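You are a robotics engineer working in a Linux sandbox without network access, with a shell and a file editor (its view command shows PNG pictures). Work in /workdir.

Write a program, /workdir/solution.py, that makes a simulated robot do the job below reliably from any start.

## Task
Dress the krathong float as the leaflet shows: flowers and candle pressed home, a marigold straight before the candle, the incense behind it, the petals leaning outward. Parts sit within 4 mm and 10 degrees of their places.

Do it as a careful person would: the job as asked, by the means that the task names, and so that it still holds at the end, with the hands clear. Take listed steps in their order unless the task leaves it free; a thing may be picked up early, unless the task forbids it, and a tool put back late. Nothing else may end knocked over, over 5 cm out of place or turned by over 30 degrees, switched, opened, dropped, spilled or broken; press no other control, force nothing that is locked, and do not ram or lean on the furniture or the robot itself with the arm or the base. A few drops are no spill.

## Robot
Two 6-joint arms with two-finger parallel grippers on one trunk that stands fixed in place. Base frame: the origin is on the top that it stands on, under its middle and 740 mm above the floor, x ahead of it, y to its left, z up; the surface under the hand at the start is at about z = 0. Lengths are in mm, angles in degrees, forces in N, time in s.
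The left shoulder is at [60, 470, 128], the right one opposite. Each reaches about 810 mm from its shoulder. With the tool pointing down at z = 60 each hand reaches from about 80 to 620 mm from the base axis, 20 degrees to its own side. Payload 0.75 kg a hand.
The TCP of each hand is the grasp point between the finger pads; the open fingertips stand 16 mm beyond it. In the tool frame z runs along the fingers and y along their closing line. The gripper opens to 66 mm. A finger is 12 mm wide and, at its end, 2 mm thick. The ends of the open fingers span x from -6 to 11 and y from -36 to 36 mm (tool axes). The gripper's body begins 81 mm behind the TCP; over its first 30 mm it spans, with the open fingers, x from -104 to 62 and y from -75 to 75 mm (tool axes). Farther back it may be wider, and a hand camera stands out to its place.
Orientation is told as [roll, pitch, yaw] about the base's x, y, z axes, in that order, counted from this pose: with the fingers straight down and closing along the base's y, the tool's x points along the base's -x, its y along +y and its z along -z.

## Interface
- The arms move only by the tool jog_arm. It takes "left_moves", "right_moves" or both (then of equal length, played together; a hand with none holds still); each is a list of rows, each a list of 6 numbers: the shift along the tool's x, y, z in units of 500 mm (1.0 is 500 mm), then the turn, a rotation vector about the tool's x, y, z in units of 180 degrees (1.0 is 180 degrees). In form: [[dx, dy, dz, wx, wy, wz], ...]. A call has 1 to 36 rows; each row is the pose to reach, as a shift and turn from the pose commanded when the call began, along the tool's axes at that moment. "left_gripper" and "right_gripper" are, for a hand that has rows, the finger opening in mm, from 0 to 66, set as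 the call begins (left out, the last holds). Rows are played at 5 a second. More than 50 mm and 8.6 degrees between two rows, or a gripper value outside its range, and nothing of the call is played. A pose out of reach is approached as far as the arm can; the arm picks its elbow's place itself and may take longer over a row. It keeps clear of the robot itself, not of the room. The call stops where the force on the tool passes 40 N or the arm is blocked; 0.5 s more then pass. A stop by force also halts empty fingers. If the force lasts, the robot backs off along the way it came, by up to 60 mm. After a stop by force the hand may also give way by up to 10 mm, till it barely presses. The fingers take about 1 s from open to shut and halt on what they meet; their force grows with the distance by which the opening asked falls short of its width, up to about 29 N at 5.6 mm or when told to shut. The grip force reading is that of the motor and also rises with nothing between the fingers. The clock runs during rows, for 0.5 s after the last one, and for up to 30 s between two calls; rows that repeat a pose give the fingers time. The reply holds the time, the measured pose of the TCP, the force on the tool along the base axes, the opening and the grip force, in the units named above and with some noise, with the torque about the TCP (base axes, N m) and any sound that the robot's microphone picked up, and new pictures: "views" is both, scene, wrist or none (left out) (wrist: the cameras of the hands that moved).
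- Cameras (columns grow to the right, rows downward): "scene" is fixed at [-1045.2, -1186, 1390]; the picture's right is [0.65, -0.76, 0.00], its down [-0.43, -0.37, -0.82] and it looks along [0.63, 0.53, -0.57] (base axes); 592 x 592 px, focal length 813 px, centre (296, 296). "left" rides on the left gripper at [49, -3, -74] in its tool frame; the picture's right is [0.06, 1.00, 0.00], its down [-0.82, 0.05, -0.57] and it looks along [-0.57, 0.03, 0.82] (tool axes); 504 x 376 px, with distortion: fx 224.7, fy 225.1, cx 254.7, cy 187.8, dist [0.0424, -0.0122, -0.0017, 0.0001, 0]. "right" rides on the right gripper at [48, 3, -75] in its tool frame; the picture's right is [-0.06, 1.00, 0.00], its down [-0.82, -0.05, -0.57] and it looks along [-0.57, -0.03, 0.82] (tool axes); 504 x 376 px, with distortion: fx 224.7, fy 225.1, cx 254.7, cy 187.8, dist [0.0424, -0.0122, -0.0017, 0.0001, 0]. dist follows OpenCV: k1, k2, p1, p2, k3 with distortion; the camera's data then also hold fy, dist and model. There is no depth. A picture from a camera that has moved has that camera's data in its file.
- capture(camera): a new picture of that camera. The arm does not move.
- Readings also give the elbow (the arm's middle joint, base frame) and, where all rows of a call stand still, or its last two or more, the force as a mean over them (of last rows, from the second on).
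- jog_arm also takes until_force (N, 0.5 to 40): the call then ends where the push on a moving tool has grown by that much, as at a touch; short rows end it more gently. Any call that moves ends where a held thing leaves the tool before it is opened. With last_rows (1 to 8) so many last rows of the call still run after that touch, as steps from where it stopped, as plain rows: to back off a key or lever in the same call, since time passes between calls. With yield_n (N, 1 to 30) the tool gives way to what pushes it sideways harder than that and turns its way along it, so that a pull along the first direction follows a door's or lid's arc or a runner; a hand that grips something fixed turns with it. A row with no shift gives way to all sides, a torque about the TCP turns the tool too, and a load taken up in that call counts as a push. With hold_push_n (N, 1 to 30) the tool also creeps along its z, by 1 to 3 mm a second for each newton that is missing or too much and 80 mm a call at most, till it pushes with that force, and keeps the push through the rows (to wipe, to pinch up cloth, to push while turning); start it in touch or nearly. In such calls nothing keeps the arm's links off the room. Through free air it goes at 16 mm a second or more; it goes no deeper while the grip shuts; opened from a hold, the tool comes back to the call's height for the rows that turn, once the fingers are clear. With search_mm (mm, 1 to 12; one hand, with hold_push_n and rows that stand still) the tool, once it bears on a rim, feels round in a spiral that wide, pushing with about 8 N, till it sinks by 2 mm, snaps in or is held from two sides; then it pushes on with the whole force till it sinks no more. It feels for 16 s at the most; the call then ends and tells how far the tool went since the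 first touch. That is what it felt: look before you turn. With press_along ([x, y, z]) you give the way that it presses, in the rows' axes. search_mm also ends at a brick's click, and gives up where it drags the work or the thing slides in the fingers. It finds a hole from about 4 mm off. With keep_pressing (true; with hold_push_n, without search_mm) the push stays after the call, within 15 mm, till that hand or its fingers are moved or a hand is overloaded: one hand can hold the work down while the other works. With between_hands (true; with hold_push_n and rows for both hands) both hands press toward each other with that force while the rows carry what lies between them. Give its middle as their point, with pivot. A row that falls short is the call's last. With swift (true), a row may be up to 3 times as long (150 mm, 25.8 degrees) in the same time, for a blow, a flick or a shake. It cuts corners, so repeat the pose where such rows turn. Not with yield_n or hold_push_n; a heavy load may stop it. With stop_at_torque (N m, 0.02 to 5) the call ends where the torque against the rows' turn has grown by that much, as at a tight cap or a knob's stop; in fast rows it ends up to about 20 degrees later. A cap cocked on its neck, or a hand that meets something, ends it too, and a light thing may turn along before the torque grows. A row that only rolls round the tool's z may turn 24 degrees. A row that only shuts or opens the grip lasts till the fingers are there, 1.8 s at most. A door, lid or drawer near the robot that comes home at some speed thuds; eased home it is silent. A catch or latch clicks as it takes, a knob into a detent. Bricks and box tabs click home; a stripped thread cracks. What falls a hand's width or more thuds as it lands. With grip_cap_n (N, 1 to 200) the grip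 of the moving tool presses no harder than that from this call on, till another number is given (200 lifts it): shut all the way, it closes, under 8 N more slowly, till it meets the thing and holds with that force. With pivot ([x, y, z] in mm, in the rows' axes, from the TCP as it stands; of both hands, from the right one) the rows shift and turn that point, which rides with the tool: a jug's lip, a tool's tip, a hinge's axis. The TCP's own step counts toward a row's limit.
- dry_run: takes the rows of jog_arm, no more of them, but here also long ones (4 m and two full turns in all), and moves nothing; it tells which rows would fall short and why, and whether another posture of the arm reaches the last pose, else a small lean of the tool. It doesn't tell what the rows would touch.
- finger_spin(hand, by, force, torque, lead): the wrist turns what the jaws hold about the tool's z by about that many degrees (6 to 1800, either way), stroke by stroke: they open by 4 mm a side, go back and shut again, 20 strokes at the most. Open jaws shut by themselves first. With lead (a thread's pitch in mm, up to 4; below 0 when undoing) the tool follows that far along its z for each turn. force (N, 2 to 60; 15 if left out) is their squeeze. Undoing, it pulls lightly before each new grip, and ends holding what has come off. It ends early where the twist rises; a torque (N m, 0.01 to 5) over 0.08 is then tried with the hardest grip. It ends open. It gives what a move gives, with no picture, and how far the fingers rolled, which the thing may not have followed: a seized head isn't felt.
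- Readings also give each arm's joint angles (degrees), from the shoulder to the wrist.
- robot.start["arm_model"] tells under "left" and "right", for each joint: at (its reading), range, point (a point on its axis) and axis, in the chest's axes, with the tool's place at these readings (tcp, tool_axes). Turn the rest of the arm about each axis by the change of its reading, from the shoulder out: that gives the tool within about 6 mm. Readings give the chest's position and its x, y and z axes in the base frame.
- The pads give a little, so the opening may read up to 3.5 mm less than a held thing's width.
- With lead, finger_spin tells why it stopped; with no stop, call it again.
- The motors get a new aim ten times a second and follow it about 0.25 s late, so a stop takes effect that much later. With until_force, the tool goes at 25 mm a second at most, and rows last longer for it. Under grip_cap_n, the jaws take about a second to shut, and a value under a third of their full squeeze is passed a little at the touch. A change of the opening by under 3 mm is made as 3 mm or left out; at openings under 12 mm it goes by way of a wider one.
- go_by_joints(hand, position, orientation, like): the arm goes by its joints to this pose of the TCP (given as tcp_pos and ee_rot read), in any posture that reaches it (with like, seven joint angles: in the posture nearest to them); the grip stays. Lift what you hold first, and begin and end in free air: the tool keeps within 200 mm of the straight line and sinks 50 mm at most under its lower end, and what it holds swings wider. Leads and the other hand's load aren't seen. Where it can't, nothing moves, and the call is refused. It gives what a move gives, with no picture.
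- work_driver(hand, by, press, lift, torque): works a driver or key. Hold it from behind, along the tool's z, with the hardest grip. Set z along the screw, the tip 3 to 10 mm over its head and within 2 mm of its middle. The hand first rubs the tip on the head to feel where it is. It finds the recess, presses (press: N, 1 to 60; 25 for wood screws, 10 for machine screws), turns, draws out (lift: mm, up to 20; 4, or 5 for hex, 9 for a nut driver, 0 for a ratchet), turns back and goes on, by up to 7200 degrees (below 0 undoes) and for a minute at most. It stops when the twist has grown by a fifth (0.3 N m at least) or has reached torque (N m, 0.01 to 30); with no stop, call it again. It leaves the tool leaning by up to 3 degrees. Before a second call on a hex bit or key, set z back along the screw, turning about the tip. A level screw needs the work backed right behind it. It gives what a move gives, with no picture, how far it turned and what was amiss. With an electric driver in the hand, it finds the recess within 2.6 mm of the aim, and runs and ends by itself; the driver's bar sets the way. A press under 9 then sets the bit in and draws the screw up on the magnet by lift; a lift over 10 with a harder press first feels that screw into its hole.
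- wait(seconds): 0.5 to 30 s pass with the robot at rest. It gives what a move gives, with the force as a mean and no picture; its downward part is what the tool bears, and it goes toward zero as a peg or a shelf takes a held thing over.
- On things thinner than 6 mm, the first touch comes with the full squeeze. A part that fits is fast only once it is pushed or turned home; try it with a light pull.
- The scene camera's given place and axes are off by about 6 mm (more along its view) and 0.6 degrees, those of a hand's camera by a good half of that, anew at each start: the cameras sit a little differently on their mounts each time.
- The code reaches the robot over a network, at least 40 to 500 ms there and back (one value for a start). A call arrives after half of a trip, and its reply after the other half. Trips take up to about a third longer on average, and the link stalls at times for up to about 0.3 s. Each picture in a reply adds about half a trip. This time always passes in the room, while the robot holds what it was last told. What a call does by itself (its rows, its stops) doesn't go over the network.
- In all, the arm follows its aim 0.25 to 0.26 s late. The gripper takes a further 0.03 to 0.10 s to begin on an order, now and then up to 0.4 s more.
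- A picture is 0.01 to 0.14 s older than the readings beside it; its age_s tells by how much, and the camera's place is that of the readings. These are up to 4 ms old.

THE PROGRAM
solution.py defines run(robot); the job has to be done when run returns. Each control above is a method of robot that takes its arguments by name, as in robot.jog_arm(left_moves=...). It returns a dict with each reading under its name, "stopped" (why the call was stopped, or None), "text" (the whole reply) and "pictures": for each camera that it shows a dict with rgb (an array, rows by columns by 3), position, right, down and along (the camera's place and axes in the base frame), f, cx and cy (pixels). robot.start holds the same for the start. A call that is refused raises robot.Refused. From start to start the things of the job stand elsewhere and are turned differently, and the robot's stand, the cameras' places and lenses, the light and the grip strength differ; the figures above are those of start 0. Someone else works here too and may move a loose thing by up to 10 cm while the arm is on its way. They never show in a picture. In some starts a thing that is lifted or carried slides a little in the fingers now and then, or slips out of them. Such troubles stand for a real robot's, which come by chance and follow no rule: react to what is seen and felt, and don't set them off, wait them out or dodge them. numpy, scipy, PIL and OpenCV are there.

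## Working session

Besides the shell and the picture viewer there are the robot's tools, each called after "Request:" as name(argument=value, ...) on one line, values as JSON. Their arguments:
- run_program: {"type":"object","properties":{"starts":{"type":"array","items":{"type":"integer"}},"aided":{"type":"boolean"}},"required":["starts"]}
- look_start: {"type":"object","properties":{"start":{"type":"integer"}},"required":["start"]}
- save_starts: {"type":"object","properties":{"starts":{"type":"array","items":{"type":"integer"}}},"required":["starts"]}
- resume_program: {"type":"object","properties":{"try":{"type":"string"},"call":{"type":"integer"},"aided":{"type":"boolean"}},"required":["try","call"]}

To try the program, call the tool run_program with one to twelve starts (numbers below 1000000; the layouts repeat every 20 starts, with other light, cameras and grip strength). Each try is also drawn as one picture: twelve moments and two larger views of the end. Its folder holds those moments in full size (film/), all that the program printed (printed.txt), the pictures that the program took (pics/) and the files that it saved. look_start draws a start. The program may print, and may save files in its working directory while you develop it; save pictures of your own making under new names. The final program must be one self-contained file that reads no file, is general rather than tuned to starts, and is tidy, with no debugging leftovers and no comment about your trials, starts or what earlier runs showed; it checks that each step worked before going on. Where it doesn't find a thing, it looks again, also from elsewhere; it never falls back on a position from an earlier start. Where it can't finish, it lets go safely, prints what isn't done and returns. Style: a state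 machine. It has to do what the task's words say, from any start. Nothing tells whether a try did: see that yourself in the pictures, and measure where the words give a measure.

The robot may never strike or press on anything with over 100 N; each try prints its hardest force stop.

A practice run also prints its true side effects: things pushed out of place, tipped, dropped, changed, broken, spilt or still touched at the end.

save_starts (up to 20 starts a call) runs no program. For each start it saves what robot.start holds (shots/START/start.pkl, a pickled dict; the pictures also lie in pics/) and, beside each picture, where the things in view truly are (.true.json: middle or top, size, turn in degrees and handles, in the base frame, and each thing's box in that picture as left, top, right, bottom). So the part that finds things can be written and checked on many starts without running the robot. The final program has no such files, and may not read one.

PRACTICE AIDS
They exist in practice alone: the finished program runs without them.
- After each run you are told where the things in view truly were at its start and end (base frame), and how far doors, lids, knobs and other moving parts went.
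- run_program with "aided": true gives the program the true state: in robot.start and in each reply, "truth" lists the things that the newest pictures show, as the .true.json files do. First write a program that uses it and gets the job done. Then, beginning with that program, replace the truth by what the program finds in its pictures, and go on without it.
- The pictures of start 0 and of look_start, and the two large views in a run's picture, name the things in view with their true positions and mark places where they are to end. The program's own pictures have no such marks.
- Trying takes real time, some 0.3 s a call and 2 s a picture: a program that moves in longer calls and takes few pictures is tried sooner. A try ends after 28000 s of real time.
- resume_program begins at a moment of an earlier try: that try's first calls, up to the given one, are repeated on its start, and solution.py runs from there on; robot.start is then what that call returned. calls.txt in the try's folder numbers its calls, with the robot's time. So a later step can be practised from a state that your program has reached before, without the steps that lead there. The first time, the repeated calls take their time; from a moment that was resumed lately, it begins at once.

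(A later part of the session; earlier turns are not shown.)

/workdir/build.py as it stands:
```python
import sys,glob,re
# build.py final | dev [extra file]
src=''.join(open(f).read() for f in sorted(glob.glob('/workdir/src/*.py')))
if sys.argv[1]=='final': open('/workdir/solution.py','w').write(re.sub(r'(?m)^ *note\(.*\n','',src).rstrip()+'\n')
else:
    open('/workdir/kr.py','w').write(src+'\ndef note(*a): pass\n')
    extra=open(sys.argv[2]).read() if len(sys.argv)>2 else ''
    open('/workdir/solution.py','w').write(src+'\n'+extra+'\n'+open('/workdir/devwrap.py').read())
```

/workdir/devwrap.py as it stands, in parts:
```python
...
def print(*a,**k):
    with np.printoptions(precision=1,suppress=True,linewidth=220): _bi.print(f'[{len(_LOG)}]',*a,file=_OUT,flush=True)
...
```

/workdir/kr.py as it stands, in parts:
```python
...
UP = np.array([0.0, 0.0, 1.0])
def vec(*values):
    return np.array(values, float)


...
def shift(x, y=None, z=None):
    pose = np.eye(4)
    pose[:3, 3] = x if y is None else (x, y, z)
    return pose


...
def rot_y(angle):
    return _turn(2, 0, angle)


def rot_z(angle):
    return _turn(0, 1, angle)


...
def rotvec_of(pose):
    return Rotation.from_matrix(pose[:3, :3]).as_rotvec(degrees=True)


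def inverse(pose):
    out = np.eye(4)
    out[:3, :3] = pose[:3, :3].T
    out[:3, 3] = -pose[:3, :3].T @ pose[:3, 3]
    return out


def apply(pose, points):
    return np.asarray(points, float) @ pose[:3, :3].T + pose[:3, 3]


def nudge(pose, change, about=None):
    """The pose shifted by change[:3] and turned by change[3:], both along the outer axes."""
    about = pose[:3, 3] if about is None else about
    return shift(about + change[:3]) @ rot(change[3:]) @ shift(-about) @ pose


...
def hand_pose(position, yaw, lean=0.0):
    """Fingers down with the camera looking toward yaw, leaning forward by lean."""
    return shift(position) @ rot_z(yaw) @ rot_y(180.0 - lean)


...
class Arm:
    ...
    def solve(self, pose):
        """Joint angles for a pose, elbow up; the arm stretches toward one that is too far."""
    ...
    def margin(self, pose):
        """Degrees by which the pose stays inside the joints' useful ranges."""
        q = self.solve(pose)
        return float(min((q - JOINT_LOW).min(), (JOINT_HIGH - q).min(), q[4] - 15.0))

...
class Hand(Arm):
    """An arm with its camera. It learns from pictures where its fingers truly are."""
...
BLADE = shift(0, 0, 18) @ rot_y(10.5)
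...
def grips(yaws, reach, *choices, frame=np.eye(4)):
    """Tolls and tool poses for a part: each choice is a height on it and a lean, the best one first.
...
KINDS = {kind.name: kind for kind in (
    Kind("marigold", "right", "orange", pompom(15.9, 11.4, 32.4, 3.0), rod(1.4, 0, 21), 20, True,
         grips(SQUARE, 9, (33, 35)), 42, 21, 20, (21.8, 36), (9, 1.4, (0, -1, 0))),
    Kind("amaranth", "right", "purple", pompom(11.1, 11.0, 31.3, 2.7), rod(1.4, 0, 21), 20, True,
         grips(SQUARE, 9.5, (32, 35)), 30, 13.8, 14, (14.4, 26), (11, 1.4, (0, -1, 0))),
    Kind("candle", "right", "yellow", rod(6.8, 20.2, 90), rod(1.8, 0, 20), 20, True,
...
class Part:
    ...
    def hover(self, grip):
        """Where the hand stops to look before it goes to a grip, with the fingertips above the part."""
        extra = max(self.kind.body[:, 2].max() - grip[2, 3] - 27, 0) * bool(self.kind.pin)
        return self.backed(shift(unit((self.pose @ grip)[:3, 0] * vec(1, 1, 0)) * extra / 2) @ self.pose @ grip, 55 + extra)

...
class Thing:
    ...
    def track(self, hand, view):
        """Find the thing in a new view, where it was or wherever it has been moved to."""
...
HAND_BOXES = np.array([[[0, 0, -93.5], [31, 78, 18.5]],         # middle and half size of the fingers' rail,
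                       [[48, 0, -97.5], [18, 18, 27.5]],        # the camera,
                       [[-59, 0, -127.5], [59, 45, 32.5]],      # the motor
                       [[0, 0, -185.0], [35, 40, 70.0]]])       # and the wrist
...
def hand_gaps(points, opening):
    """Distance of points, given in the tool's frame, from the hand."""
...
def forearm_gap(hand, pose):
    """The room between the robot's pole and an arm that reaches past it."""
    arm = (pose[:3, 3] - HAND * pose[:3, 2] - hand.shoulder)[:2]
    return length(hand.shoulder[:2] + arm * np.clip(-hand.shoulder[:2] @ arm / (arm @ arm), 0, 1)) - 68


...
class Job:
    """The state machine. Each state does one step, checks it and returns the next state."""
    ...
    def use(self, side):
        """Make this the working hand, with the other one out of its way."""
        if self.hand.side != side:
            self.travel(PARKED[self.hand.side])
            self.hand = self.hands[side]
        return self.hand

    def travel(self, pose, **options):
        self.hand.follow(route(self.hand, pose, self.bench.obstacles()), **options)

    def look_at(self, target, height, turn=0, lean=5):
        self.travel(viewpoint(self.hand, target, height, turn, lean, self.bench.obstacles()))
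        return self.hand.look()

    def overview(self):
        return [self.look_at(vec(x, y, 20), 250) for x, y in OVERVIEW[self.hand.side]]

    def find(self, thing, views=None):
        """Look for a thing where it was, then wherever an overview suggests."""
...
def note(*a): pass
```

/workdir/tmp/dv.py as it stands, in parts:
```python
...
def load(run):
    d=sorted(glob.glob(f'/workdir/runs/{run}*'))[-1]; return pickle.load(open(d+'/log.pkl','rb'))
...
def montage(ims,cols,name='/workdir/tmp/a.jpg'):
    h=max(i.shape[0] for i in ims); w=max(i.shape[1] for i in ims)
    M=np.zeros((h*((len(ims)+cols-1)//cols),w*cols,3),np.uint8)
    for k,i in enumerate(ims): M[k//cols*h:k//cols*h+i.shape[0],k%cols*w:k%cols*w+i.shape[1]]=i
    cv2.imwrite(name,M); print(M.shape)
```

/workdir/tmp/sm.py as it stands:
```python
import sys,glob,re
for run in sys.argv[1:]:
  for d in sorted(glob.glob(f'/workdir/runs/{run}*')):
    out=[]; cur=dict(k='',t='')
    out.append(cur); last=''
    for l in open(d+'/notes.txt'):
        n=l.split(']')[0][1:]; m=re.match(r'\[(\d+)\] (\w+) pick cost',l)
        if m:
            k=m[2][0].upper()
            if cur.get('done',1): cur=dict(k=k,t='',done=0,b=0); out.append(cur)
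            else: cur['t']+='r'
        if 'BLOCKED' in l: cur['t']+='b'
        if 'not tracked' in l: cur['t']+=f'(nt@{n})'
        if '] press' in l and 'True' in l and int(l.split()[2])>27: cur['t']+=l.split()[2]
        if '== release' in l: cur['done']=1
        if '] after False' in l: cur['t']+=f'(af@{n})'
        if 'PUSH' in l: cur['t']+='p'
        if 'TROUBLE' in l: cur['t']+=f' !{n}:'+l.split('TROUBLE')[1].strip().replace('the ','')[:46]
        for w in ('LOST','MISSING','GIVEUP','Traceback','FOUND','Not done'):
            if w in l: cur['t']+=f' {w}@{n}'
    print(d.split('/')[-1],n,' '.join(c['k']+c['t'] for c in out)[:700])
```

Request:
run_program(starts=[7,12,13,16,17,18], aided=true)

```text
start 7: the program ran to its end; ended at 869 s after 618 calls; force stops 0; side effects: none; picture: runs/029_start7/film.png
truly, at the start (base frame, mm): banana trunk slice middle [326.0, 93.0, 18.0], turned 166.0 degrees; folded leaf petal middle [258.0, 414.0, 50.0], turned -105.0 degrees; folded leaf petal middle [314.0, 399.0, 50.0], turned -105.0 degrees; folded leaf petal middle [291.0, 312.0, 50.0], turned -105.0 degrees; folded leaf petal middle [370.0, 384.0, 50.0], turned -105.0 degrees; folded leaf petal middle [347.0, 297.0, 50.0], turned -105.0 degrees; folded leaf petal middle [426.0, 369.0, 50.0], turned -105.0 degrees; folded leaf petal middle [403.0, 282.0, 50.0], turned -105.0 degrees; incense stick middle [335.0, -301.0, 74.0], turned -69.0 degrees; incense stick middle [381.0, -283.0, 74.0], turned -69.0 degrees; marigold flower middle [271.0, -130.0, 28.0], turned -85.0 degrees; globe amaranth flower middle [275.0, -185.0, 27.0], turned -85.0 degrees; marigold flower middle [326.0, -126.0, 28.0], turned -85.0 degrees;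 globe amaranth flower middle [330.0, -181.0, 27.0], turned -85.0 degrees; marigold flower middle [380.0, -121.0, 28.0], turned -85.0 degrees; globe amaranth flower middle [385.0, -176.0, 27.0], turned -85.0 degrees
truly, at the end (base frame, mm): banana trunk slice middle [229.0, 105.0, 18.0], turned 164.0 degrees; folded leaf petal middle [219.0, 191.0, 60.0], turned -174.0 degrees; folded leaf petal middle [161.0, 159.0, 60.0], turned -129.0 degrees; folded leaf petal middle [284.0, 172.0, 60.0], turned 141.0 degrees; folded leaf petal middle [315.0, 114.0, 60.0], turned 96.0 degrees; folded leaf petal middle [142.0, 95.0, 60.0], turned -84.0 degrees; folded leaf petal middle [174.0, 37.0, 60.0], turned -39.0 degrees; folded leaf petal middle [296.0, 50.0, 60.0], turned 51.0 degrees; folded leaf petal middle [238.0, 18.0, 60.0], turned 6.0 degrees; incense stick middle [239.0, 88.0, 84.0], turned 97.0 degrees; incense stick middle [220.0, 89.0, 84.0], turned 8.0 degrees; incense stick middle [204.0, 97.0, 84.0], turned -31.0 degrees; marigold flower middle [244.0, 155.0, 38.0], turned -144.0 degrees; globe amaranth flower middle [254.0, 58.0, 37.0], turned -165.0 degrees; marigold flower middle [214.0, 54.0, 38.0], turned -110.0 degrees; globe amaranth flower middle [275.0, 130.0, 37.0], turned 99.0 degrees
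[617] == choose
[617] == finish

start 12: the program ran to its end; ended at 896 s after 527 calls; force stops 0; side effects: none; picture: runs/029_start12/film.png
truly, at the start (base frame, mm): banana trunk slice middle [404.0, 121.0, 18.0], turned 151.0 degrees; folded leaf petal middle [269.0, 394.0, 50.0], turned -87.0 degrees; folded leaf petal middle [327.0, 397.0, 50.0], turned -87.0 degrees; folded leaf petal middle [385.0, 400.0, 50.0], turned -87.0 degrees; folded leaf petal middle [389.0, 310.0, 50.0], turned -87.0 degrees; folded leaf petal middle [443.0, 402.0, 50.0], turned -87.0 degrees; folded leaf petal middle [447.0, 313.0, 50.0], turned -87.0 degrees; incense stick middle [237.0, -242.0, 74.0], turned -89.0 degrees; incense stick middle [287.0, -241.0, 74.0], turned -89.0 degrees; incense stick middle [337.0, -241.0, 74.0], turned -89.0 degrees; marigold flower middle [296.0, -73.0, 28.0], turned -80.0 degrees; globe amaranth flower middle [305.0, -127.0, 27.0], turned -80.0 degrees; marigold flower middle [350.0, -63.0, 28.0], turned -80.0 degrees; globe amaranth flower middle [359.0, -117.0, 27.0], turned -80.0 degrees; marigold flower middle [404.0, -54.0, 28.0], turned -80.0 degrees; globe amaranth flower middle [414.0, -108.0, 27.0], turned -80.0 degrees
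truly, at the end (base frame, mm): banana trunk slice middle [254.0, 104.0, 18.0], turned 140.0 degrees; folded leaf petal middle [213.0, 181.0, 60.0], turned -152.0 degrees; folded leaf petal middle [171.0, 130.0, 60.0], turned -107.0 degrees; folded leaf petal middle [331.0, 144.0, 60.0], turned 118.0 degrees; folded leaf petal middle [177.0, 63.0, 60.0], turned -62.0 degrees; folded leaf petal middle [280.0, 187.0, 60.0], turned 163.0 degrees; folded leaf petal middle [337.0, 78.0, 60.0], turned 73.0 degrees; folded leaf petal middle [228.0, 21.0, 60.0], turned -17.0 degrees; folded leaf petal middle [294.0, 27.0, 60.0], turned 28.0 degrees; incense stick middle [239.0, 88.0, 84.0], turned 95.0 degrees; incense stick middle [236.0, 105.0, 84.0], turned 73.0 degrees; incense stick middle [258.0, 80.0, 84.0], turned 148.0 degrees; marigold flower middle [213.0, 138.0, 38.0], turned -28.0 degrees; globe amaranth flower middle [249.0, 157.0, 37.0], turned 20.0 degrees; marigold flower middle [287.0, 145.0, 38.0], turned -48.0 degrees; globe amaranth flower middle [306.0, 109.0, 37.0], turned 74.0 degrees
[526] == choose
[526] == finish

start 13: the program ran to its end; ended at 1035 s after 562 calls; force stops 0; side effects: none; picture: runs/029_start13/film.png
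truly, at the start (base frame, mm): banana trunk slice middle [321.0, 42.0, 18.0], turned -29.0 degrees; folded leaf petal middle [239.0, 386.0, 50.0], turned -118.0 degrees; folded leaf petal middle [196.0, 307.0, 50.0], turned -118.0 degrees; folded leaf petal middle [290.0, 359.0, 50.0], turned -118.0 degrees; folded leaf petal middle [248.0, 279.0, 50.0], turned -118.0 degrees; folded leaf petal middle [341.0, 332.0, 50.0], turned -118.0 degrees; folded leaf petal middle [299.0, 252.0, 50.0], turned -118.0 degrees; folded leaf petal middle [392.0, 304.0, 50.0], turned -118.0 degrees; folded leaf petal middle [350.0, 225.0, 50.0], turned -118.0 degrees; incense stick middle [385.0, -346.0, 74.0], turned -83.0 degrees; incense stick middle [435.0, -340.0, 74.0], turned -83.0 degrees; incense stick middle [484.0, -334.0, 74.0], turned -83.0 degrees; marigold flower middle [257.0, -175.0, 28.0], turned -92.0 degrees; globe amaranth flower middle [255.0, -230.0, 27.0], turned -92.0 degrees; marigold flower middle [312.0, -177.0, 28.0], turned -92.0 degrees; globe amaranth flower middle [310.0, -232.0, 27.0], turned -92.0 degrees
truly, at the end (base frame, mm): banana trunk slice middle [241.0, 116.0, 18.0], turned -28.0 degrees; folded leaf petal middle [186.0, 183.0, 60.0], turned -141.0 degrees; folded leaf petal middle [250.0, 202.0, 60.0], turned 174.0 degrees; folded leaf petal middle [154.0, 124.0, 60.0], turned -96.0 degrees; folded leaf petal middle [309.0, 170.0, 60.0], turned 129.0 degrees; folded leaf petal middle [232.0, 29.0, 60.0], turned -6.0 degrees; folded leaf petal middle [174.0, 60.0, 60.0], turned -51.0 degrees; folded leaf petal middle [295.0, 48.0, 60.0], turned 39.0 degrees; folded leaf petal middle [327.0, 106.0, 60.0], turned 84.0 degrees;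 incense stick middle [235.0, 135.0, 84.0], turned 4.0 degrees; incense stick middle [253.0, 132.0, 84.0], turned 153.0 degrees; incense stick middle [259.0, 118.0, 84.0], turned 70.0 degrees; marigold flower middle [266.0, 162.0, 38.0], turned -169.0 degrees; globe amaranth flower middle [190.0, 101.0, 37.0], turned 82.0 degrees; marigold flower middle [287.0, 90.0, 38.0], turned 28.0 degrees; globe amaranth flower middle [292.0, 131.0, 37.0], turned 55.0 degrees
[561] == choose
[561] == finish

start 16: the program ran to its end; ended at 894 s after 573 calls; force stops 0; side effects: none; picture: runs/029_start16/film.png
truly, at the start (base frame, mm): banana trunk slice middle [230.0, -2.0, 18.0], turned -7.0 degrees; folded leaf petal middle [284.0, 389.0, 50.0], turned -115.0 degrees; folded leaf petal middle [247.0, 308.0, 50.0], turned -115.0 degrees; folded leaf petal middle [337.0, 365.0, 50.0], turned -115.0 degrees; folded leaf petal middle [299.0, 283.0, 50.0], turned -115.0 degrees; folded leaf petal middle [390.0, 340.0, 50.0], turned -115.0 degrees; folded leaf petal middle [352.0, 259.0, 50.0], turned -115.0 degrees; folded leaf petal middle [442.0, 316.0, 50.0], turned -115.0 degrees; folded leaf petal middle [404.0, 234.0, 50.0], turned -115.0 degrees; incense stick middle [377.0, -355.0, 74.0], turned -100.0 degrees; incense stick middle [426.0, -364.0, 74.0], turned -100.0 degrees; incense stick middle [476.0, -372.0, 74.0], turned -100.0 degrees; marigold flower middle [190.0, -173.0, 28.0], turned -79.0 degrees; globe amaranth flower middle [200.0, -227.0, 27.0], turned -79.0 degrees; marigold flower middle [244.0, -163.0, 28.0], turned -79.0 degrees; globe amaranth flower middle [254.0, -217.0, 27.0], turned -79.0 degrees
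truly, at the end (base frame, mm): banana trunk slice middle [206.0, 77.0, 18.0], turned -12.0 degrees; folded leaf petal middle [189.0, 162.0, 60.0], turned -169.0 degrees; folded leaf petal middle [134.0, 125.0, 60.0], turned -124.0 degrees; folded leaf petal middle [255.0, 149.0, 60.0], turned 146.0 degrees; folded leaf petal middle [158.0, 5.0, 60.0], turned -34.0 degrees; folded leaf petal middle [121.0, 60.0, 60.0], turned -79.0 degrees; folded leaf petal middle [222.0, -9.0, 60.0], turned 11.0 degrees; folded leaf petal middle [291.0, 93.0, 60.0], turned 101.0 degrees; folded leaf petal middle [278.0, 28.0, 60.0], turned 56.0 degrees; incense stick middle [222.0, 84.0, 84.0], turned 146.0 degrees; incense stick middle [212.0, 92.0, 84.0], turned -49.0 degrees; incense stick middle [195.0, 93.0, 84.0], turned -169.0 degrees; marigold flower middle [217.0, 129.0, 38.0], turned -178.0 degrees; globe amaranth flower middle [162.0, 47.0, 37.0], turned 108.0 degrees; marigold flower middle [195.0, 25.0, 38.0], turned -105.0 degrees; globe amaranth flower middle [235.0, 32.0, 37.0], turned 134.0 degrees
[572] == choose
[572] == finish

start 17: the program ran to its end; ended at 1058 s after 547 calls; force stops 0; side effects: none; picture: runs/029_start17/film.png
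truly, at the start (base frame, mm): banana trunk slice middle [299.0, 20.0, 18.0], turned -117.0 degrees; folded leaf petal middle [312.0, 302.0, 50.0], turned -68.0 degrees; folded leaf petal middle [346.0, 219.0, 50.0], turned -68.0 degrees; folded leaf petal middle [366.0, 324.0, 50.0], turned -68.0 degrees; folded leaf petal middle [400.0, 240.0, 50.0], turned -68.0 degrees; folded leaf petal middle [420.0, 345.0, 50.0], turned -68.0 degrees; folded leaf petal middle [453.0, 262.0, 50.0], turned -68.0 degrees; folded leaf petal middle [474.0, 367.0, 50.0], turned -68.0 degrees; folded leaf petal middle [507.0, 284.0, 50.0], turned -68.0 degrees; incense stick middle [363.0, -314.0, 74.0], turned -115.0 degrees; incense stick middle [408.0, -336.0, 74.0], turned -115.0 degrees; incense stick middle [453.0, -357.0, 74.0], turned -115.0 degrees; marigold flower middle [203.0, -153.0, 28.0], turned -90.0 degrees; globe amaranth flower middle [203.0, -208.0, 27.0], turned -90.0 degrees; marigold flower middle [258.0, -153.0, 28.0], turned -90.0 degrees; globe amaranth flower middle [258.0, -208.0, 27.0], turned -90.0 degrees
truly, at the end (base frame, mm): banana trunk slice middle [229.0, 109.0, 18.0], turned -119.0 degrees; folded leaf petal middle [239.0, 195.0, 60.0], turned 174.0 degrees; folded leaf petal middle [143.0, 117.0, 60.0], turned -96.0 degrees; folded leaf petal middle [316.0, 99.0, 60.0], turned 84.0 degrees; folded leaf petal middle [297.0, 163.0, 60.0], turned 129.0 degrees; folded leaf petal middle [220.0, 22.0, 60.0], turned -6.0 degrees; folded leaf petal middle [161.0, 55.0, 60.0], turned -51.0 degrees; folded leaf petal middle [284.0, 41.0, 60.0], turned 39.0 degrees; folded leaf petal middle [175.0, 176.0, 60.0], turned -141.0 degrees; incense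 stick middle [245.0, 116.0, 84.0], turned 85.0 degrees; incense stick middle [245.0, 103.0, 84.0], turned 54.0 degrees; incense stick middle [234.0, 90.0, 84.0], turned -141.0 degrees; marigold flower middle [255.0, 155.0, 38.0], turned 123.0 degrees; globe amaranth flower middle [280.0, 124.0, 37.0], turned -113.0 degrees; marigold flower middle [204.0, 62.0, 38.0], turned -65.0 degrees; globe amaranth flower middle [244.0, 58.0, 37.0], turned 4.0 degrees
[546] == choose
[546] == finish

start 18: the program ran to its end; ended at 825 s after 550 calls; force stops 0; side effects: none; picture: runs/029_start18/film.png
truly, at the start (base frame, mm): banana trunk slice middle [193.0, 91.0, 18.0], turned -69.0 degrees; folded leaf petal middle [182.0, 396.0, 50.0], turned -84.0 degrees; folded leaf petal middle [191.0, 307.0, 50.0], turned -84.0 degrees; folded leaf petal middle [240.0, 402.0, 50.0], turned -84.0 degrees; folded leaf petal middle [249.0, 313.0, 50.0], turned -84.0 degrees; folded leaf petal middle [298.0, 408.0, 50.0], turned -84.0 degrees; folded leaf petal middle [307.0, 318.0, 50.0], turned -84.0 degrees; folded leaf petal middle [355.0, 414.0, 50.0], turned -84.0 degrees; folded leaf petal middle [364.0, 324.0, 50.0], turned -84.0 degrees; incense stick middle [192.0, -291.0, 74.0], turned -127.0 degrees; incense stick middle [232.0, -321.0, 74.0], turned -127.0 degrees; incense stick middle [272.0, -351.0, 74.0], turned -127.0 degrees; marigold flower middle [162.0, -81.0, 28.0], turned -88.0 degrees; globe amaranth flower middle [165.0, -136.0, 27.0], turned -88.0 degrees; marigold flower middle [217.0, -79.0, 28.0], turned -88.0 degrees; globe amaranth flower middle [220.0, -134.0, 27.0], turned -88.0 degrees
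truly, at the end (base frame, mm): banana trunk slice middle [235.0, 112.0, 18.0], turned -59.0 degrees; folded leaf petal middle [223.0, 199.0, 60.0], turned -172.0 degrees; folded leaf petal middle [165.0, 164.0, 60.0], turned -127.0 degrees; folded leaf petal middle [288.0, 182.0, 60.0], turned 143.0 degrees; folded leaf petal middle [321.0, 125.0, 60.0], turned 98.0 degrees; folded leaf petal middle [149.0, 99.0, 60.0], turned -82.0 degrees; folded leaf petal middle [305.0, 61.0, 60.0], turned 53.0 degrees; folded leaf petal middle [184.0, 42.0, 60.0], turned -37.0 degrees; folded leaf petal middle [248.0, 26.0, 60.0], turned 8.0 degrees; incense stick middle [239.0, 137.0, 84.0], turned 38.0 degrees; incense stick middle [252.0, 126.0, 84.0], turned 90.0 degrees; incense stick middle [258.0, 101.0, 84.0], turned 61.0 degrees; marigold flower middle [208.0, 158.0, 38.0], turned -135.0 degrees; globe amaranth flower middle [248.0, 164.0, 37.0], turned 98.0 degrees; marigold flower middle [262.0, 67.0, 38.0], turned 68.0 degrees; marigold flower middle [281.0, 140.0, 38.0], turned 133.0 degrees
[549] == choose
[549] == finish
```

```bash
cd /workdir/tmp && python sm.py 029; grep -h "\] rise" ../runs/029*/notes.txt | cut -c1-120 | head -24
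```

```text
029_start12 526  M M M M A A A A C I I Ib P P P P P P P P
029_start13 561  M M M M A Abbb A A C Ib I I P P P P P P P P
029_start16 572  M M M M A A A Ab C I I Ib Pr Pb P P P P Pr Prb
029_start17 546  M M M M A A A A C I I I P Pbbb P P P P P P
029_start18 549  M M M M A A A A C I I I P P P P P P P P !510:left arm stopped: out of reachr !518:left arm stopped: out of reachr !525:left arm stopped: out of reachr
029_start7 617  M M M Mb A A A A C Ibbbbbb I Ibb P P Pb P P P P P
[241] rise [ 0.7 -1.1 -0.3 -0.   0.1  0.3] [0.3 0.6 0.9 0.5 0.3 0.3] 141
[267] rise [ 0.8  1.7 -0.  -0.1  0.2  0.3] [0.1 0.2 0.2 0.2 0.1 0.2] 249
[291] rise [-1.   2.   0.8 -0.5  0.3 -0.4] [0.9 0.5 0.8 0.4 0.8 0.6] 167
[317] rise [-0.2  0.2 -2.5 -0.9 -0.1  0.9] [1.1 2.7 3.4 3.3 1.3 1.1] 86
[280] rise [-1.3 -0.2  0.2  0.4  0.4 -0.3] [0.2 0.4 0.6 0.5 0.2 0.2] 193
[305] rise [-2.8  0.4  0.   0.4  0.2 -0.2] [0.3 0.2 0.3 0.5 0.2 0.1] 203
[339] rise [-1.6  0.1  0.1  0.2  0.2 -0. ] [0.6 0.5 0.4 0.6 0.4 0.3] 204
[363] rise [ 0.1 -0.8  0.2 -0.6 -0.2 -0.3] [3.  1.6 1.6 3.4 2.7 1.3] 61
[254] rise [-0.7  0.5 -0.2  0.2  0.2 -0.2] [0.2 0.5 0.7 0.6 0.3 0.2] 166
[280] rise [-0.8  0.3 -0.5  0.2  0.   0. ] [0.2 0.2 0.3 0.5 0.1 0.1] 180
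[305] rise [ 1.3  1.5 -2.4 -0.3  0.   0.9] [1.6 2.2 2.5 0.7 0.7 0.6] 149
[328] rise [ 0.2 -0.   0.3 -0.1 -0.1  0.1] [1.2 2.6 3.9 3.8 1.8 1.4] 74
[241] rise [ 0.7 -1.4 -1.7 -0.3 -0.1  0.1] [0.4 0.7 1.  0.7 0.2 0.3] 108
[269] rise [-1.   0.7  0.3  0.   0.1 -0.1] [0.3 0.2 0.4 0.4 0.1 0.2] 205
[294] rise [ 0.3  3.2  0.  -0.3  0.3  0.7] [0.7 0.9 0.5 0.8 0.4 0.6] 157
[320] rise [ 0.7 -0.5  1.9 -0.1 -0.4 -0.1] [2.3 1.9 3.5 3.5 2.  1.5] 68
[248] rise [ 0.7 -0.3 -0.   0.6 -0.4 -0.3] [2.1 1.7 1.  0.8 0.7 0.4] 81
[274] rise [ 0.8 -3.4 -3.6 -0.   0.2 -0.4] [1.9 1.9 3.4 1.7 1.4 0.9] 67
[301] rise [-0.3 -0.3  0.4  0.1  0.8 -0.6] [1.2 2.7 2.5 1.3 0.7 0.9] 107
[327] rise [ 0.6  0.1 -1.3  0.1  0.4  0.4] [0.9 2.8 3.2 1.7 2.8 1.3] 61
[253] rise [-0.4  1.1  0.   0.4  0.3 -0.5] [0.2 0.4 0.6 0.4 0.3 0.3] 205
[282] rise [-1.2  0.7  0.1  0.3  0.1 -0.5] [0.2 0.2 0.3 0.3 0.2 0.2] 225
[370] rise [ 0.3  0.1 -0.4  0.1  0.2 -0.2] [0.7 0.4 0.4 0.5 0.6 0.4] 192
[394] rise [-0.2  1.3 -0.2  0.3 -0.1  0.6] [0.9 1.1 2.1 2.8 1.1 0.6] 89
```

View /workdir/runs/029_start13/film.png

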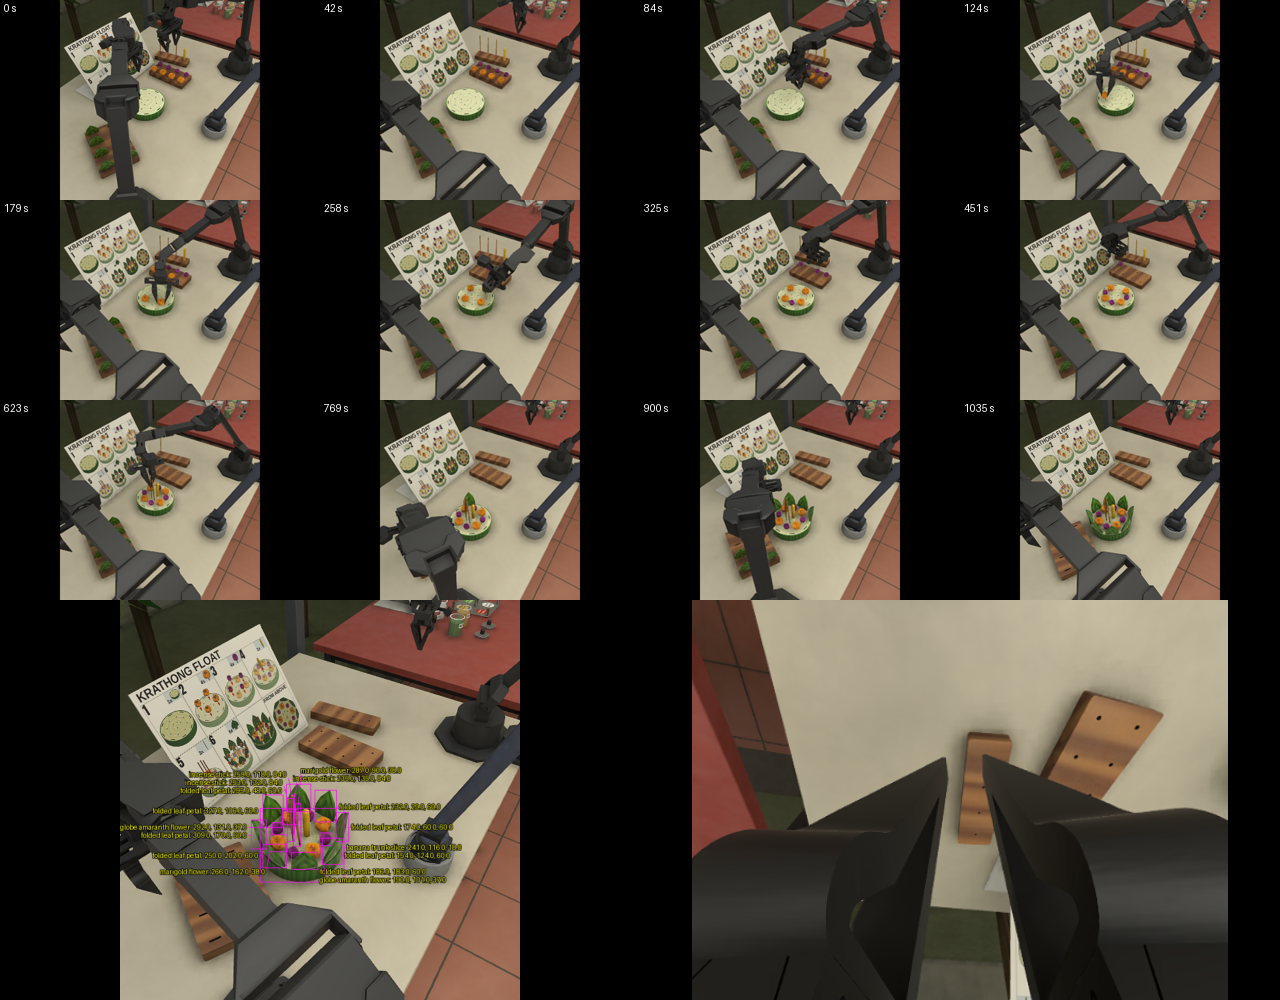

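```bash
cd /workdir/tmp && sed -n '/^\[50[6-9]\]/,/^\[534\]/p' ../runs/029_start18/notes.txt | grep -v "agree\|==" | cut -c1-150 | head -32; python - <<'EOF'
from dv import *
L=load('029_start18')
for i in (509,517,524):
    r=L[i]; print(i,r['tag'],len(r['kw']['left_moves']),r['left_joint angles'], [l for l in r['text'].split('\n') if 'reach' in l])
EOF
sed -n '/^\[30[0-9]\]/,/^\[385\]/p' ../runs/029_start7/notes.txt | grep  "off \|in hand\|entered\|place cost\|BLOCK" | cut -c1-130 | head -60
```

```text
[507] slice [224.1 108. ] -59.9 trim [ 0.2 -0.  -0.1] n 270 doubt [0.59, 0.77, 0.81, 0.33, 0.29, 0.42]
[507] after True 0.15
[507] petal pick cost 1.05 [180.6 391.8   8. ] [-61.8 -33.4 154.1  18.5  66.5  13.2] 60.98
[509] petal rack [270.6 354.5] 5.1 trim [ 0.5 -0.  -0.2] n 114 doubt [0.59, 0.77, 1.02, 0.36, 0.28, 0.17]
[509] moved [ 0.3 -0.1  0.   0.  -0.   0.1] shown 0.97
[510] TROUBLE the left arm stopped: out of reach
[514] slice [225.  107.8] -59.9 trim [0.1 0.  0.1] n 225 doubt [1.69, 1.63, 1.63, 0.55, 0.56, 0.68]
[514] petal pick cost 1.05 [180.9 391.6   8. ] [-61.7 -33.3 154.1  18.5  66.5  13.2] 60.98
[516] petal rack [270.8 354.5] 5.2 trim [ 0.7 -0.  -0.2] n 99 doubt [0.72, 1.08, 0.94, 0.39, 0.28, 0.22]
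[516] moved [ 0.2 -0.1  0.  -0.   0.   0.1] shown 0.95
[518] TROUBLE the left arm stopped: out of reach
[522] slice [225.1 107.8] -59.9 trim [ 0.2  0.  -0. ] n 221 doubt [1.7, 1.63, 1.63, 0.55, 0.56, 0.68]
[522] petal pick cost 1.05 [181.1 391.5   8. ] [-61.7 -33.3 154.   18.5  66.5  13.1] 60.98
[524] petal rack [270.9 354.4] 5.1 trim [ 0.7 -0.  -0.2] n 107 doubt [0.69, 0.8, 1.01, 0.36, 0.29, 0.18]
[524] moved [ 0.1  0.1  0.   0.   0.  -0.1] shown 0.96
[525] TROUBLE the left arm stopped: out of reach
[529] slice [225.3 107.6] -59.8 trim [ 0.2  0.  -0. ] n 217 doubt [1.71, 1.65, 1.64, 0.55, 0.56, 0.68]
[529] petal pick cost 1.05 [181.2 391.5   8. ] [-61.6 -33.3 154.   18.6  66.5  13.2] 60.98
[531] petal rack [270.8 354.5] 5.2 trim [ 0.6 -0.  -0.2] n 115 doubt [0.57, 0.94, 0.9, 0.37, 0.25, 0.17]
[531] moved [-0.2 -0.   0.  -0.  -0.   0. ] shown 0.96
[533] creep [ 5.   0.6 -1.1] left over [-1.9  2.  -3.7]
[534] width 4.8 [ 1.2 -0.3  2.9  3.   1.2 -0.6]
509 go<pick 5 [62.3, -34.8, 0.0, 151.5, -19.9, 69.6, -12.4] ["left hand out of reach, approached as far as the arm can: row 5 (row 5: the arm would meet the robot's body; short by 3.0 mm and 0.0 degrees)"]
517 creep<pick 15 [62.6, -31.0, 0.0, 151.8, -21.0, 67.7, -11.1] ["left hand out of reach, approached as far as the arm can: row 15 (row 15: the arm would meet the robot's body; short by 4.0 mm and 1.0 degrees)"]
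524 go<pick 5 [61.9, -35.2, 0.0, 151.7, -19.8, 69.3, -12.5] ["left hand out of reach, approached as far as the arm can: row 5 (row 5: the arm would meet the robot's body; short by 4.0 mm and 0.0 degrees)"]
[301] off [-0.3 -0.3  3.3] turn [-0.8  0.4  0. ]
[303] entered [ 0.5 -0.1 -0.2] [-3.  -5.4  4.6]
[303] BLOCKED
[306] in hand [ 0.2  0.1 -0.   0.2  0.6  0. ] 85 89 [0. 0.]
[306] off [-1.5 -1.1 26.6] turn [-1.3  1.1 -0.3]
[308] in hand [ 0.4  0.1 -0.   0.1  0.5  0. ] 76 83 [0. 0.]
[308] off [ 1.4 -1.2 15.3] turn [-0.2 -0.3 -0. ]
[311] off [ 1.3 -1.1  4.6] turn [-1.   0.1  0.2]
[313] entered [ 1.5 -0.5 -0.2] [-2.6 -3.6  6.7]
[313] BLOCKED
[315] place cost 0.01 seat 11 [ 59.5  14.9  95.2  21.9  46.5 -45.6]
[317] in hand [ 0.4 -0.   0.1 -0.   0.6  0. ] 86 88 [ 0.1 -0. ]
[317] off [ 2.7 -1.6 32.2] turn [-0.7 -0.3 -0. ]
[319] in hand [ 0.3 -0.   0.1 -0.1  0.5  0. ] 67 86 [-0.1  0. ]
[319] off [-0.   0.1 15.3] turn [-0.2 -0.2  0. ]
[322] off [1.9 0.9 5.9] turn [-0.6 -0.3 -0.1]
[324] entered [ 2.2  1.4 -0.3] [-2.6 -4.6  6.6]
[324] BLOCKED
[327] in hand [ 0.3 -0.   0.   0.1  0.4  0. ] 78 90 [0. 0.]
[327] off [ 0.1  1.7 26.3] turn [-1.   0.6 -0.6]
[329] in hand [0.3 0.  0.1 0.1 0.5 0. ] 68 92 [-0.  0.]
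[329] off [ 0.4 -0.4 15.6] turn [-0.5 -0.   0.3]
[332] off [-0.  -0.8  3.1] turn [-1.3  0.6  0.2]
[334] entered [-0.5 -0.3 -0.2] [-1.4 -2.9  5.6]
[334] BLOCKED
[337] in hand [0.4 0.  0.1 0.2 0.6 0. ] 92 93 [ 0.1 -0. ]
[337] off [-2.8  1.1 26.1] turn [-1.4  1.7 -0.2]
[339] in hand [ 0.5 -0.   0.1 -0.1  0.5  0. ] 94 96 [-0.1  0. ]
[339] off [-0.3 -0.6 15.6] turn [-0.4 -0.   0.4]
[342] off [ 2.  -0.6  3.9] turn [-1.2  0.   0.3]
[344] entered [ 1.9 -0.4 -0.2] [-2.2 -4.3  4.2]
[344] BLOCKED
[346] place cost 0.01 seat 11 [ 57.4  15.9  94.3  27.9  49.5 -58.4]
[348] in hand [ 0.5  0.   0.1 -0.1  0.4  0. ] 106 111 [-0.1  0. ]
[348] off [ 3.  -0.6 23.8] turn [-0.7 -0.2 -0. ]
[350] in hand [ 0.4 -0.1  0.1 -0.2  0.3  0. ] 102 105 [-0.  0.]
[350] off [ 1.2 -1.1 16.4] turn [-0.3 -0.1 -0. ]
[353] off [-0.5 -0.6  3.8] turn [-1.   0.8  0.1]
[355] entered [-0.9  0.7 -4.9] [ 0.4 -1.1  1.4]
[371] place cost 0.01 seat 10 [ 78.5  22.4  83.1 -29.8  68.4  82.8]
[373] off [-1.9 -0.9 28.5] turn [-0.7  0.1 -0.3]
[375] off [ 3.  -0.9 15.9] turn [-0.  -0.1 -0.2]
[378] off [-0.3 -0.7  4.1] turn [-0.8  0.7 -0.3]
[380] entered [-0.6  0.5 -6.7] [-0.9 -5.4 -0.2]
```

```bash
cd /workdir/tmp && python - <<'EOF'
from dv import *
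for run in ('014_start0','025_start19','013_start19'):
    L=load(run); print(run,len(L),[(i+1,r.get('tag','')[:14],list(r['pictures'])) for i,r in enumerate(L) if r.get('pictures')][:24])
EOF
ls ../shots/0 ../shots/0/pics ../shots/19/pics; cat exp_push.py | head -30
```

```text
014_start0 58 [(3, 'over', ['left']), (5, 'over', ['left']), (7, 'cal', ['left']), (9, 'cal', ['left']), (11, 'cal', ['left']), (13, 'cal', ['left']), (15, 'check', ['left']), (17, 'petals', ['left']), (19, 'petals', ['left']), (21, 'petals', ['left']), (23, 'petals', ['left']), (25, 'petal1', ['left']), (27, 'petal1', ['left']), (30, 'pole', ['left']), (33, 'over', ['right']), (35, 'over', ['right']), (37, 'over', ['right']), (39, 'cal', ['right']), (41, 'cal', ['right']), (43, 'cal', ['right']), (45, 'check', ['right']), (47, 'marig', ['right']), (49, 'marig', ['right']), (51, 'marig', ['right'])]
025_start19 56 [(3, 'look_at<overvi', ['left']), (5, 'look_at<overvi', ['left']), (7, 'look_at<find<c', ['left']), (9, 'look_at<calibr', ['left']), (11, 'look_at<calibr', ['left']), (13, 'look_at<calibr', ['left']), (15, 'look_at<calibr', ['left']), (17, 'look_at<find<c', ['left']), (19, 'look_at<find<s', ['left']), (22, 'look_at<overvi', ['right']), (24, 'look_at<overvi', ['right']), (26, 'look_at<overvi', ['right']), (28, 'look_at<find<c', ['right']), (30, 'look_at<calibr', ['right']), (32, 'look_at<calibr', ['right']), (34, 'look_at<calibr', ['right']), (36, 'look_at<calibr', ['right']), (38, 'look_at<find<c', ['right']), (40, 'look_at<find<s', ['right']), (42, 'look_at<find<s', ['right']), (45, 'look_at<find', ['left']), (48, 'pick', ['left']), (50, 'look_at<find<p', ['left']), (52, 'pick', ['left'])]
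013_start19 54 [(3, 'over', ['left']), (5, 'over', ['left']), (7, 'cal', ['left']), (9, 'cal', ['left']), (11, 'cal', ['left']), (13, 'cal', ['left']), (15, 'check', ['left']), (17, 'petals', ['left']), (19, 'petals', ['left']), (21, 'petals', ['left']), (23, 'petals', ['left']), (25, 'petal1', ['left']), (27, 'petal1', ['left']), (30, 'pole', ['left']), (33, 'over', ['right']), (35, 'over', ['right']), (37, 'over', ['right']), (39, 'cal', ['right']), (41, 'check', ['right']), (43, 'marig', ['right']), (45, 'marig', ['right']), (47, 'marig', ['right']), (49, 'incense', ['right']), (51, 'incense', ['right'])]
../shots/0:
pics
start.pkl

../shots/0/pics:
000_left.json
000_left.png
000_left.true.json
000_right.json
000_right.png
000_right.true.json
000_scene.json
000_scene.png
000_scene.true.json

../shots/19/pics:
000_left.json
000_left.png
000_left.true.json
000_right.json
000_right.png
000_right.true.json
000_scene.json
000_scene.png
000_scene.true.json
_sink=Job.sink
def sink(self):
    # leave every second flower unsnapped to try the push from above
    n=sum(s.part is not None for s in self.slice.seats)
    if self.kind.snaps and n%2==0:
        self.hand.go(raised(self.hand.pose,-14-self.offset()[2]),4,touching=True); return self.release
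    return _sink(self)
Job.sink=sink
```

```bash
cd /workdir/tmp && python - <<'EOF'
from dv import *
ims=[]
for run,idx in (('014_start0',(3,17,19)),('025_start19',(3,19,50))):
    L=load(run)
    for i in idx:
        r=L[i-1]; im=np.array(r['pictures']['left']['rgb'])[::-1,::-1,::-1].copy(); cv2.putText(im,f'{run} {i}',(4,16),0,.5,(0,255,0),1); ims.append(im)
montage(ims,3)
EOF
```

```text
(752, 1512, 3)
```

View /workdir/tmp/a.jpg

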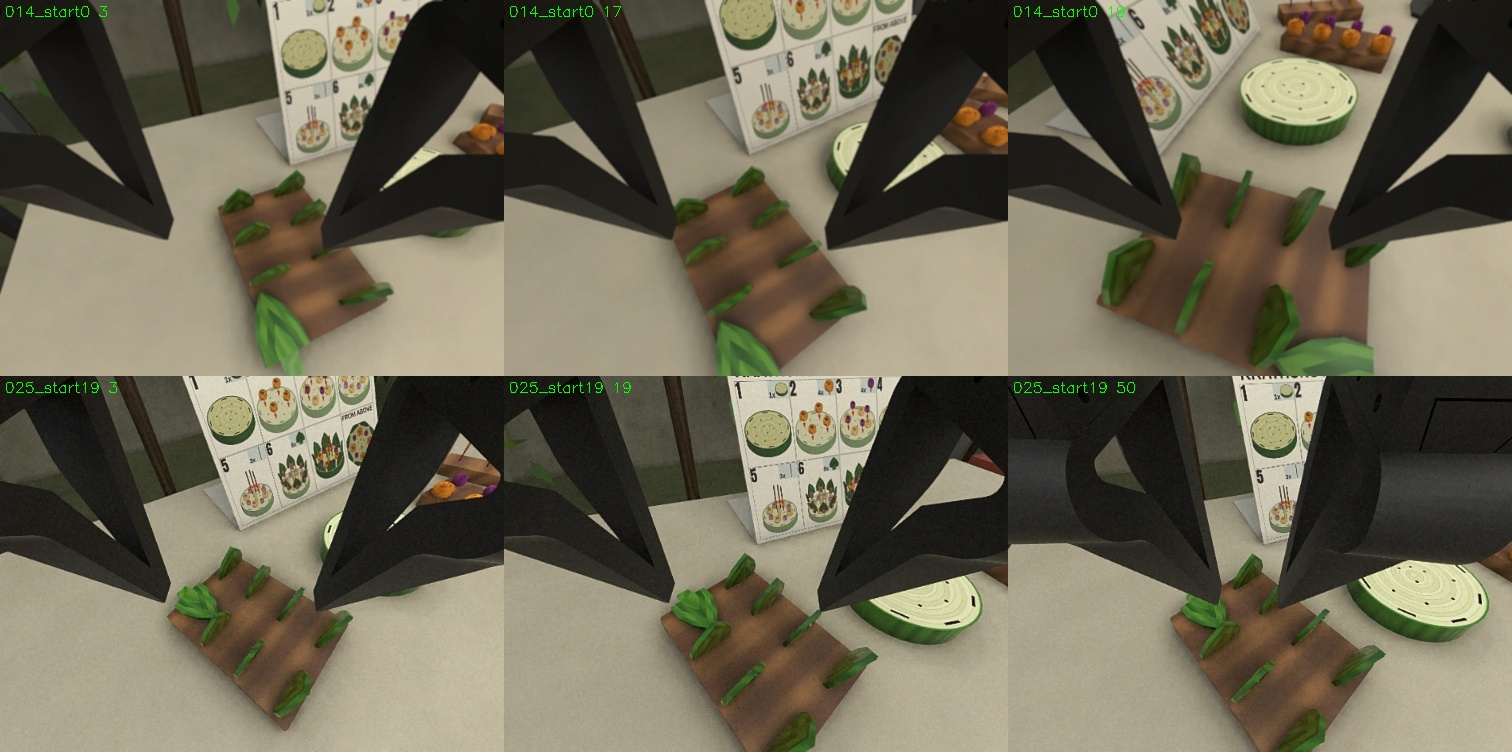

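```bash
cd /workdir/tmp
cat > ho.py <<'EOF'
from dv import *
import itertools
class R: start=pickle.load(open('/workdir/shots/0/start.pkl','rb'))
Lh,Rh=Hand(R,'left'),Hand(R,'right')
pts=np.vstack([np.array([[x,y,z] for x in np.linspace(-1,1,6) for y in np.linspace(-1,1,7) for z in np.linspace(-1,1,4)])*h+m for m,h in HAND_BOXES]+[np.array([[2+x*(5.5+.3*b),s*(26+t*(2+.32*b)),16-b] for b in range(0,96,8) for x in(-1,1) for s in(-1,1) for t in (0,1)])])
out=[]
for flip in (0,180):
  edge=BLADE@shift(0,0,10)@rot_y(90)@rot_z(flip)@shift(-2,0,-12.5)   # tool z = blade x
  for x,y,z,psi,inc in itertools.product((260,300,340),(-80,-30,20),(220,),(-120,-105,-90,-75,-60),(0,15,30,45,60)):
    B=shift(x,y,z)@rot_z(psi)@rot_y(inc); P=B@inverse(BLADE); TL=P@edge
    for k,(t,g) in enumerate(KINDS['petal'].grips):
        TR=P@g; H=shift(B[:3,2]*55)@TR
        m=min(Lh.margin(TL),Lh.margin(TL@shift(0,0,-50)),Rh.margin(TR),Rh.margin(H))
        if m<12: continue
        gap=hand_gaps(apply(inverse(TR)@TL,pts),40).min()
        out.append((min(m,30)+min(gap,25),flip,(x,y,z,psi,inc),k,round(m),round(gap),Lh.solve(TL).round(),Rh.solve(TR).round(), round(forearm_gap(Lh,TL)),round(forearm_gap(Rh,TR))))
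for flip in (0,180):
  for o in sorted([o for o in out if o[1]==flip],key=lambda o:-o[0])[:10]: print(o[1:])
print((BLADE@rot_y(90))[:3,0], 'tool x for flip 0 (part frame)')
EOF
python ho.py
```

```text
(0, (300, 20, 220, -105, 30), 1, 42, 20, array([-44.,  10.,  95., -64.,  57.,  89.]), array([61., 13., 72.,  8., 66., 74.]), 311, 215)
(0, (340, 20, 220, -105, 30), 1, 38, 20, array([-41.,  15.,  88., -63.,  62.,  89.]), array([56., 18., 65., 10., 69., 70.]), 328, 244)
(0, (260, -80, 220, -105, 30), 1, 34, 20, array([-57.,  19.,  81., -59.,  49.,  77.]), array([58., -8., 98., 10., 61., 71.]), 239, 235)
(0, (300, -80, 220, -105, 30), 1, 38, 20, array([-53.,  24.,  74., -58.,  53.,  77.]), array([52., -3., 93., 13., 62., 64.]), 263, 266)
(0, (300, -30, 220, -105, 30), 1, 40, 20, array([-49.,  16.,  86., -62.,  55.,  83.]), array([57.,  5., 84., 10., 63., 70.]), 286, 239)
(0, (340, -80, 220, -105, 30), 1, 36, 20, array([-49.,  30.,  65., -57.,  58.,  75.]), array([47.,  2., 87., 15., 65., 59.]), 284, 294)
(0, (340, -30, 220, -105, 30), 1, 44, 20, array([-45.,  22.,  78., -60.,  59.,  83.]), array([52.,  9., 78., 12., 66., 65.]), 306, 267)
(0, (260, -80, 220, -120, 30), 1, 39, 20, array([-54.,  27.,  68., -60.,  66.,  83.]), array([64., -8., 99., -2., 60., 94.]), 257, 205)
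(0, (340, -30, 220, -120, 30), 1, 35, 20, array([-43.,  31.,  62., -60.,  77.,  86.]), array([57.,  8., 80.,  2., 63., 86.]), 316, 241)
(0, (340, 20, 220, -120, 30), 1, 36, 20, array([-39.,  24.,  74., -61.,  78.,  93.]), array([60., 17., 67., -0., 66., 90.]), 336, 218)
(180, (260, -80, 220, -120, 30), 1, 39, 20, array([-54.,  27.,  69., -60.,  66., -96.]), array([64., -8., 99., -2., 60., 94.]), 259, 205)
(180, (300, 20, 220, -105, 30), 1, 42, 20, array([-44.,  10.,  96., -64.,  57., -90.]), array([61., 13., 72.,  8., 66., 74.]), 312, 215)
(180, (340, -80, 220, -105, 30), 0, 37, 20, array([ -49.,   29.,   66.,  -58.,   58., -104.]), array([  48.,    1.,   88.,   15.,   64., -121.]), 285, 293)
(180, (340, -30, 220, -105, 30), 0, 44, 20, array([-45.,  22.,  78., -61.,  59., -96.]), array([  52.,    9.,   78.,   12.,   65., -115.]), 307, 266)
(180, (340, 20, 220, -105, 30), 0, 38, 20, array([-40.,  15.,  88., -63.,  62., -91.]), array([  56.,   18.,   65.,   10.,   68., -110.]), 330, 242)
(180, (340, 20, 220, -105, 30), 1, 38, 20, array([-40.,  15.,  88., -63.,  62., -91.]), array([56., 18., 65., 10., 69., 70.]), 330, 244)
(180, (340, -30, 220, -120, 30), 1, 35, 20, array([-43.,  31.,  63., -60.,  77., -93.]), array([57.,  8., 80.,  2., 63., 86.]), 317, 241)
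(180, (260, -30, 220, -120, 30), 1, 46, 20, array([-50.,  19.,  82., -62.,  67., -90.]), array([67.,  0., 89., -4., 61., 98.]), 281, 174)
(180, (260, 20, 220, -120, 30), 1, 45, 20, array([-45.,  12.,  92., -63.,  70., -85.]), array([ 70.,   9.,  77.,  -6.,  64., 101.]), 305, 150)
(180, (300, 20, 220, -120, 30), 1, 40, 20, array([-42.,  18.,  84., -62.,  74., -85.]), array([65., 13., 73., -3., 65., 95.]), 323, 186)
[-0.2  0.  -1. ] tool x for flip 0 (part frame)
```

```bash
cd /workdir/tmp && cat > exp_lie.py <<'EOF'
def choose(self):
    self.kind=KINDS['petal']; hand=self.use('left'); rack=self.bench.racks[2]
    self.find(self.slice); self.overview()
    for turn,lean in ((-60,5),(0,-10),(60,5)):
        v=self.look_at(apply(rack.pose,26*UP),220,turn,lean); rack.track(hand,v)
    t=[x for x in hand.robot.capture(camera='left')['truth'] if 'petal' in x['name'] and x['tilt']>30]
    c=vec(*t[0]['centre']) if t else vec(256,346,28)
    for h,turn,lean in ((150,-60,5),(140,0,-10),(150,60,5),(130,0,10)):
        v=self.look_at(c,h,turn,lean); note('rack',rack.track(hand,v))
    # self-collision map
    if c[0]<300:
      for z in (45,70,130,200):
        for lean in (-24,0,24):
            out=[]
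            for yaw in (0,60,90,120,160):
                rs=np.arange(230,60,-5.); d=rot_z(-30)[:3,0]
                P=[hand_pose(hand.shoulder*vec(1,1,0)+d*r+z*UP,-30+yaw,0) for r in rs]
                P=[nudge(p,np.r_[0,0,0,-lean*rot_z(-30)[:3,1]]) for p in P]
                rows=[np.r_[s[:3,3]/500,rotvec_of(s)/180].tolist() for s in (inverse(hand.command)@p for p in P)]
                r=hand.robot.dry_run(left_moves=rows); _LOG[-1]['map']=(z,lean,yaw,P)
    B=shift(300,-30,220)@rot_z(-105)@rot_y(35); P=B@inverse(BLADE)
    for flip in (0,180):
        self.travel(P@BLADE@shift(0,0,10)@rot_y(90)@rot_z(flip)@shift(-2,0,-12.5),grip=52)
        R=self.hands['right']
        for k in (0,1):
            g=P@KINDS['petal'].grips[k][1]
            rows=[np.r_[s[:3,3]/500,rotvec_of(s)/180].tolist() for s in (inverse(R.command)@shift(B[:3,2]*d)@g for d in range(100,-31,-5))]
            r=hand.robot.dry_run(right_moves=rows); note(flip,k,r['text'])
Job.choose=choose
EOF
cd .. && python build.py dev tmp/exp_lie.py
```

```text
(no output)
```

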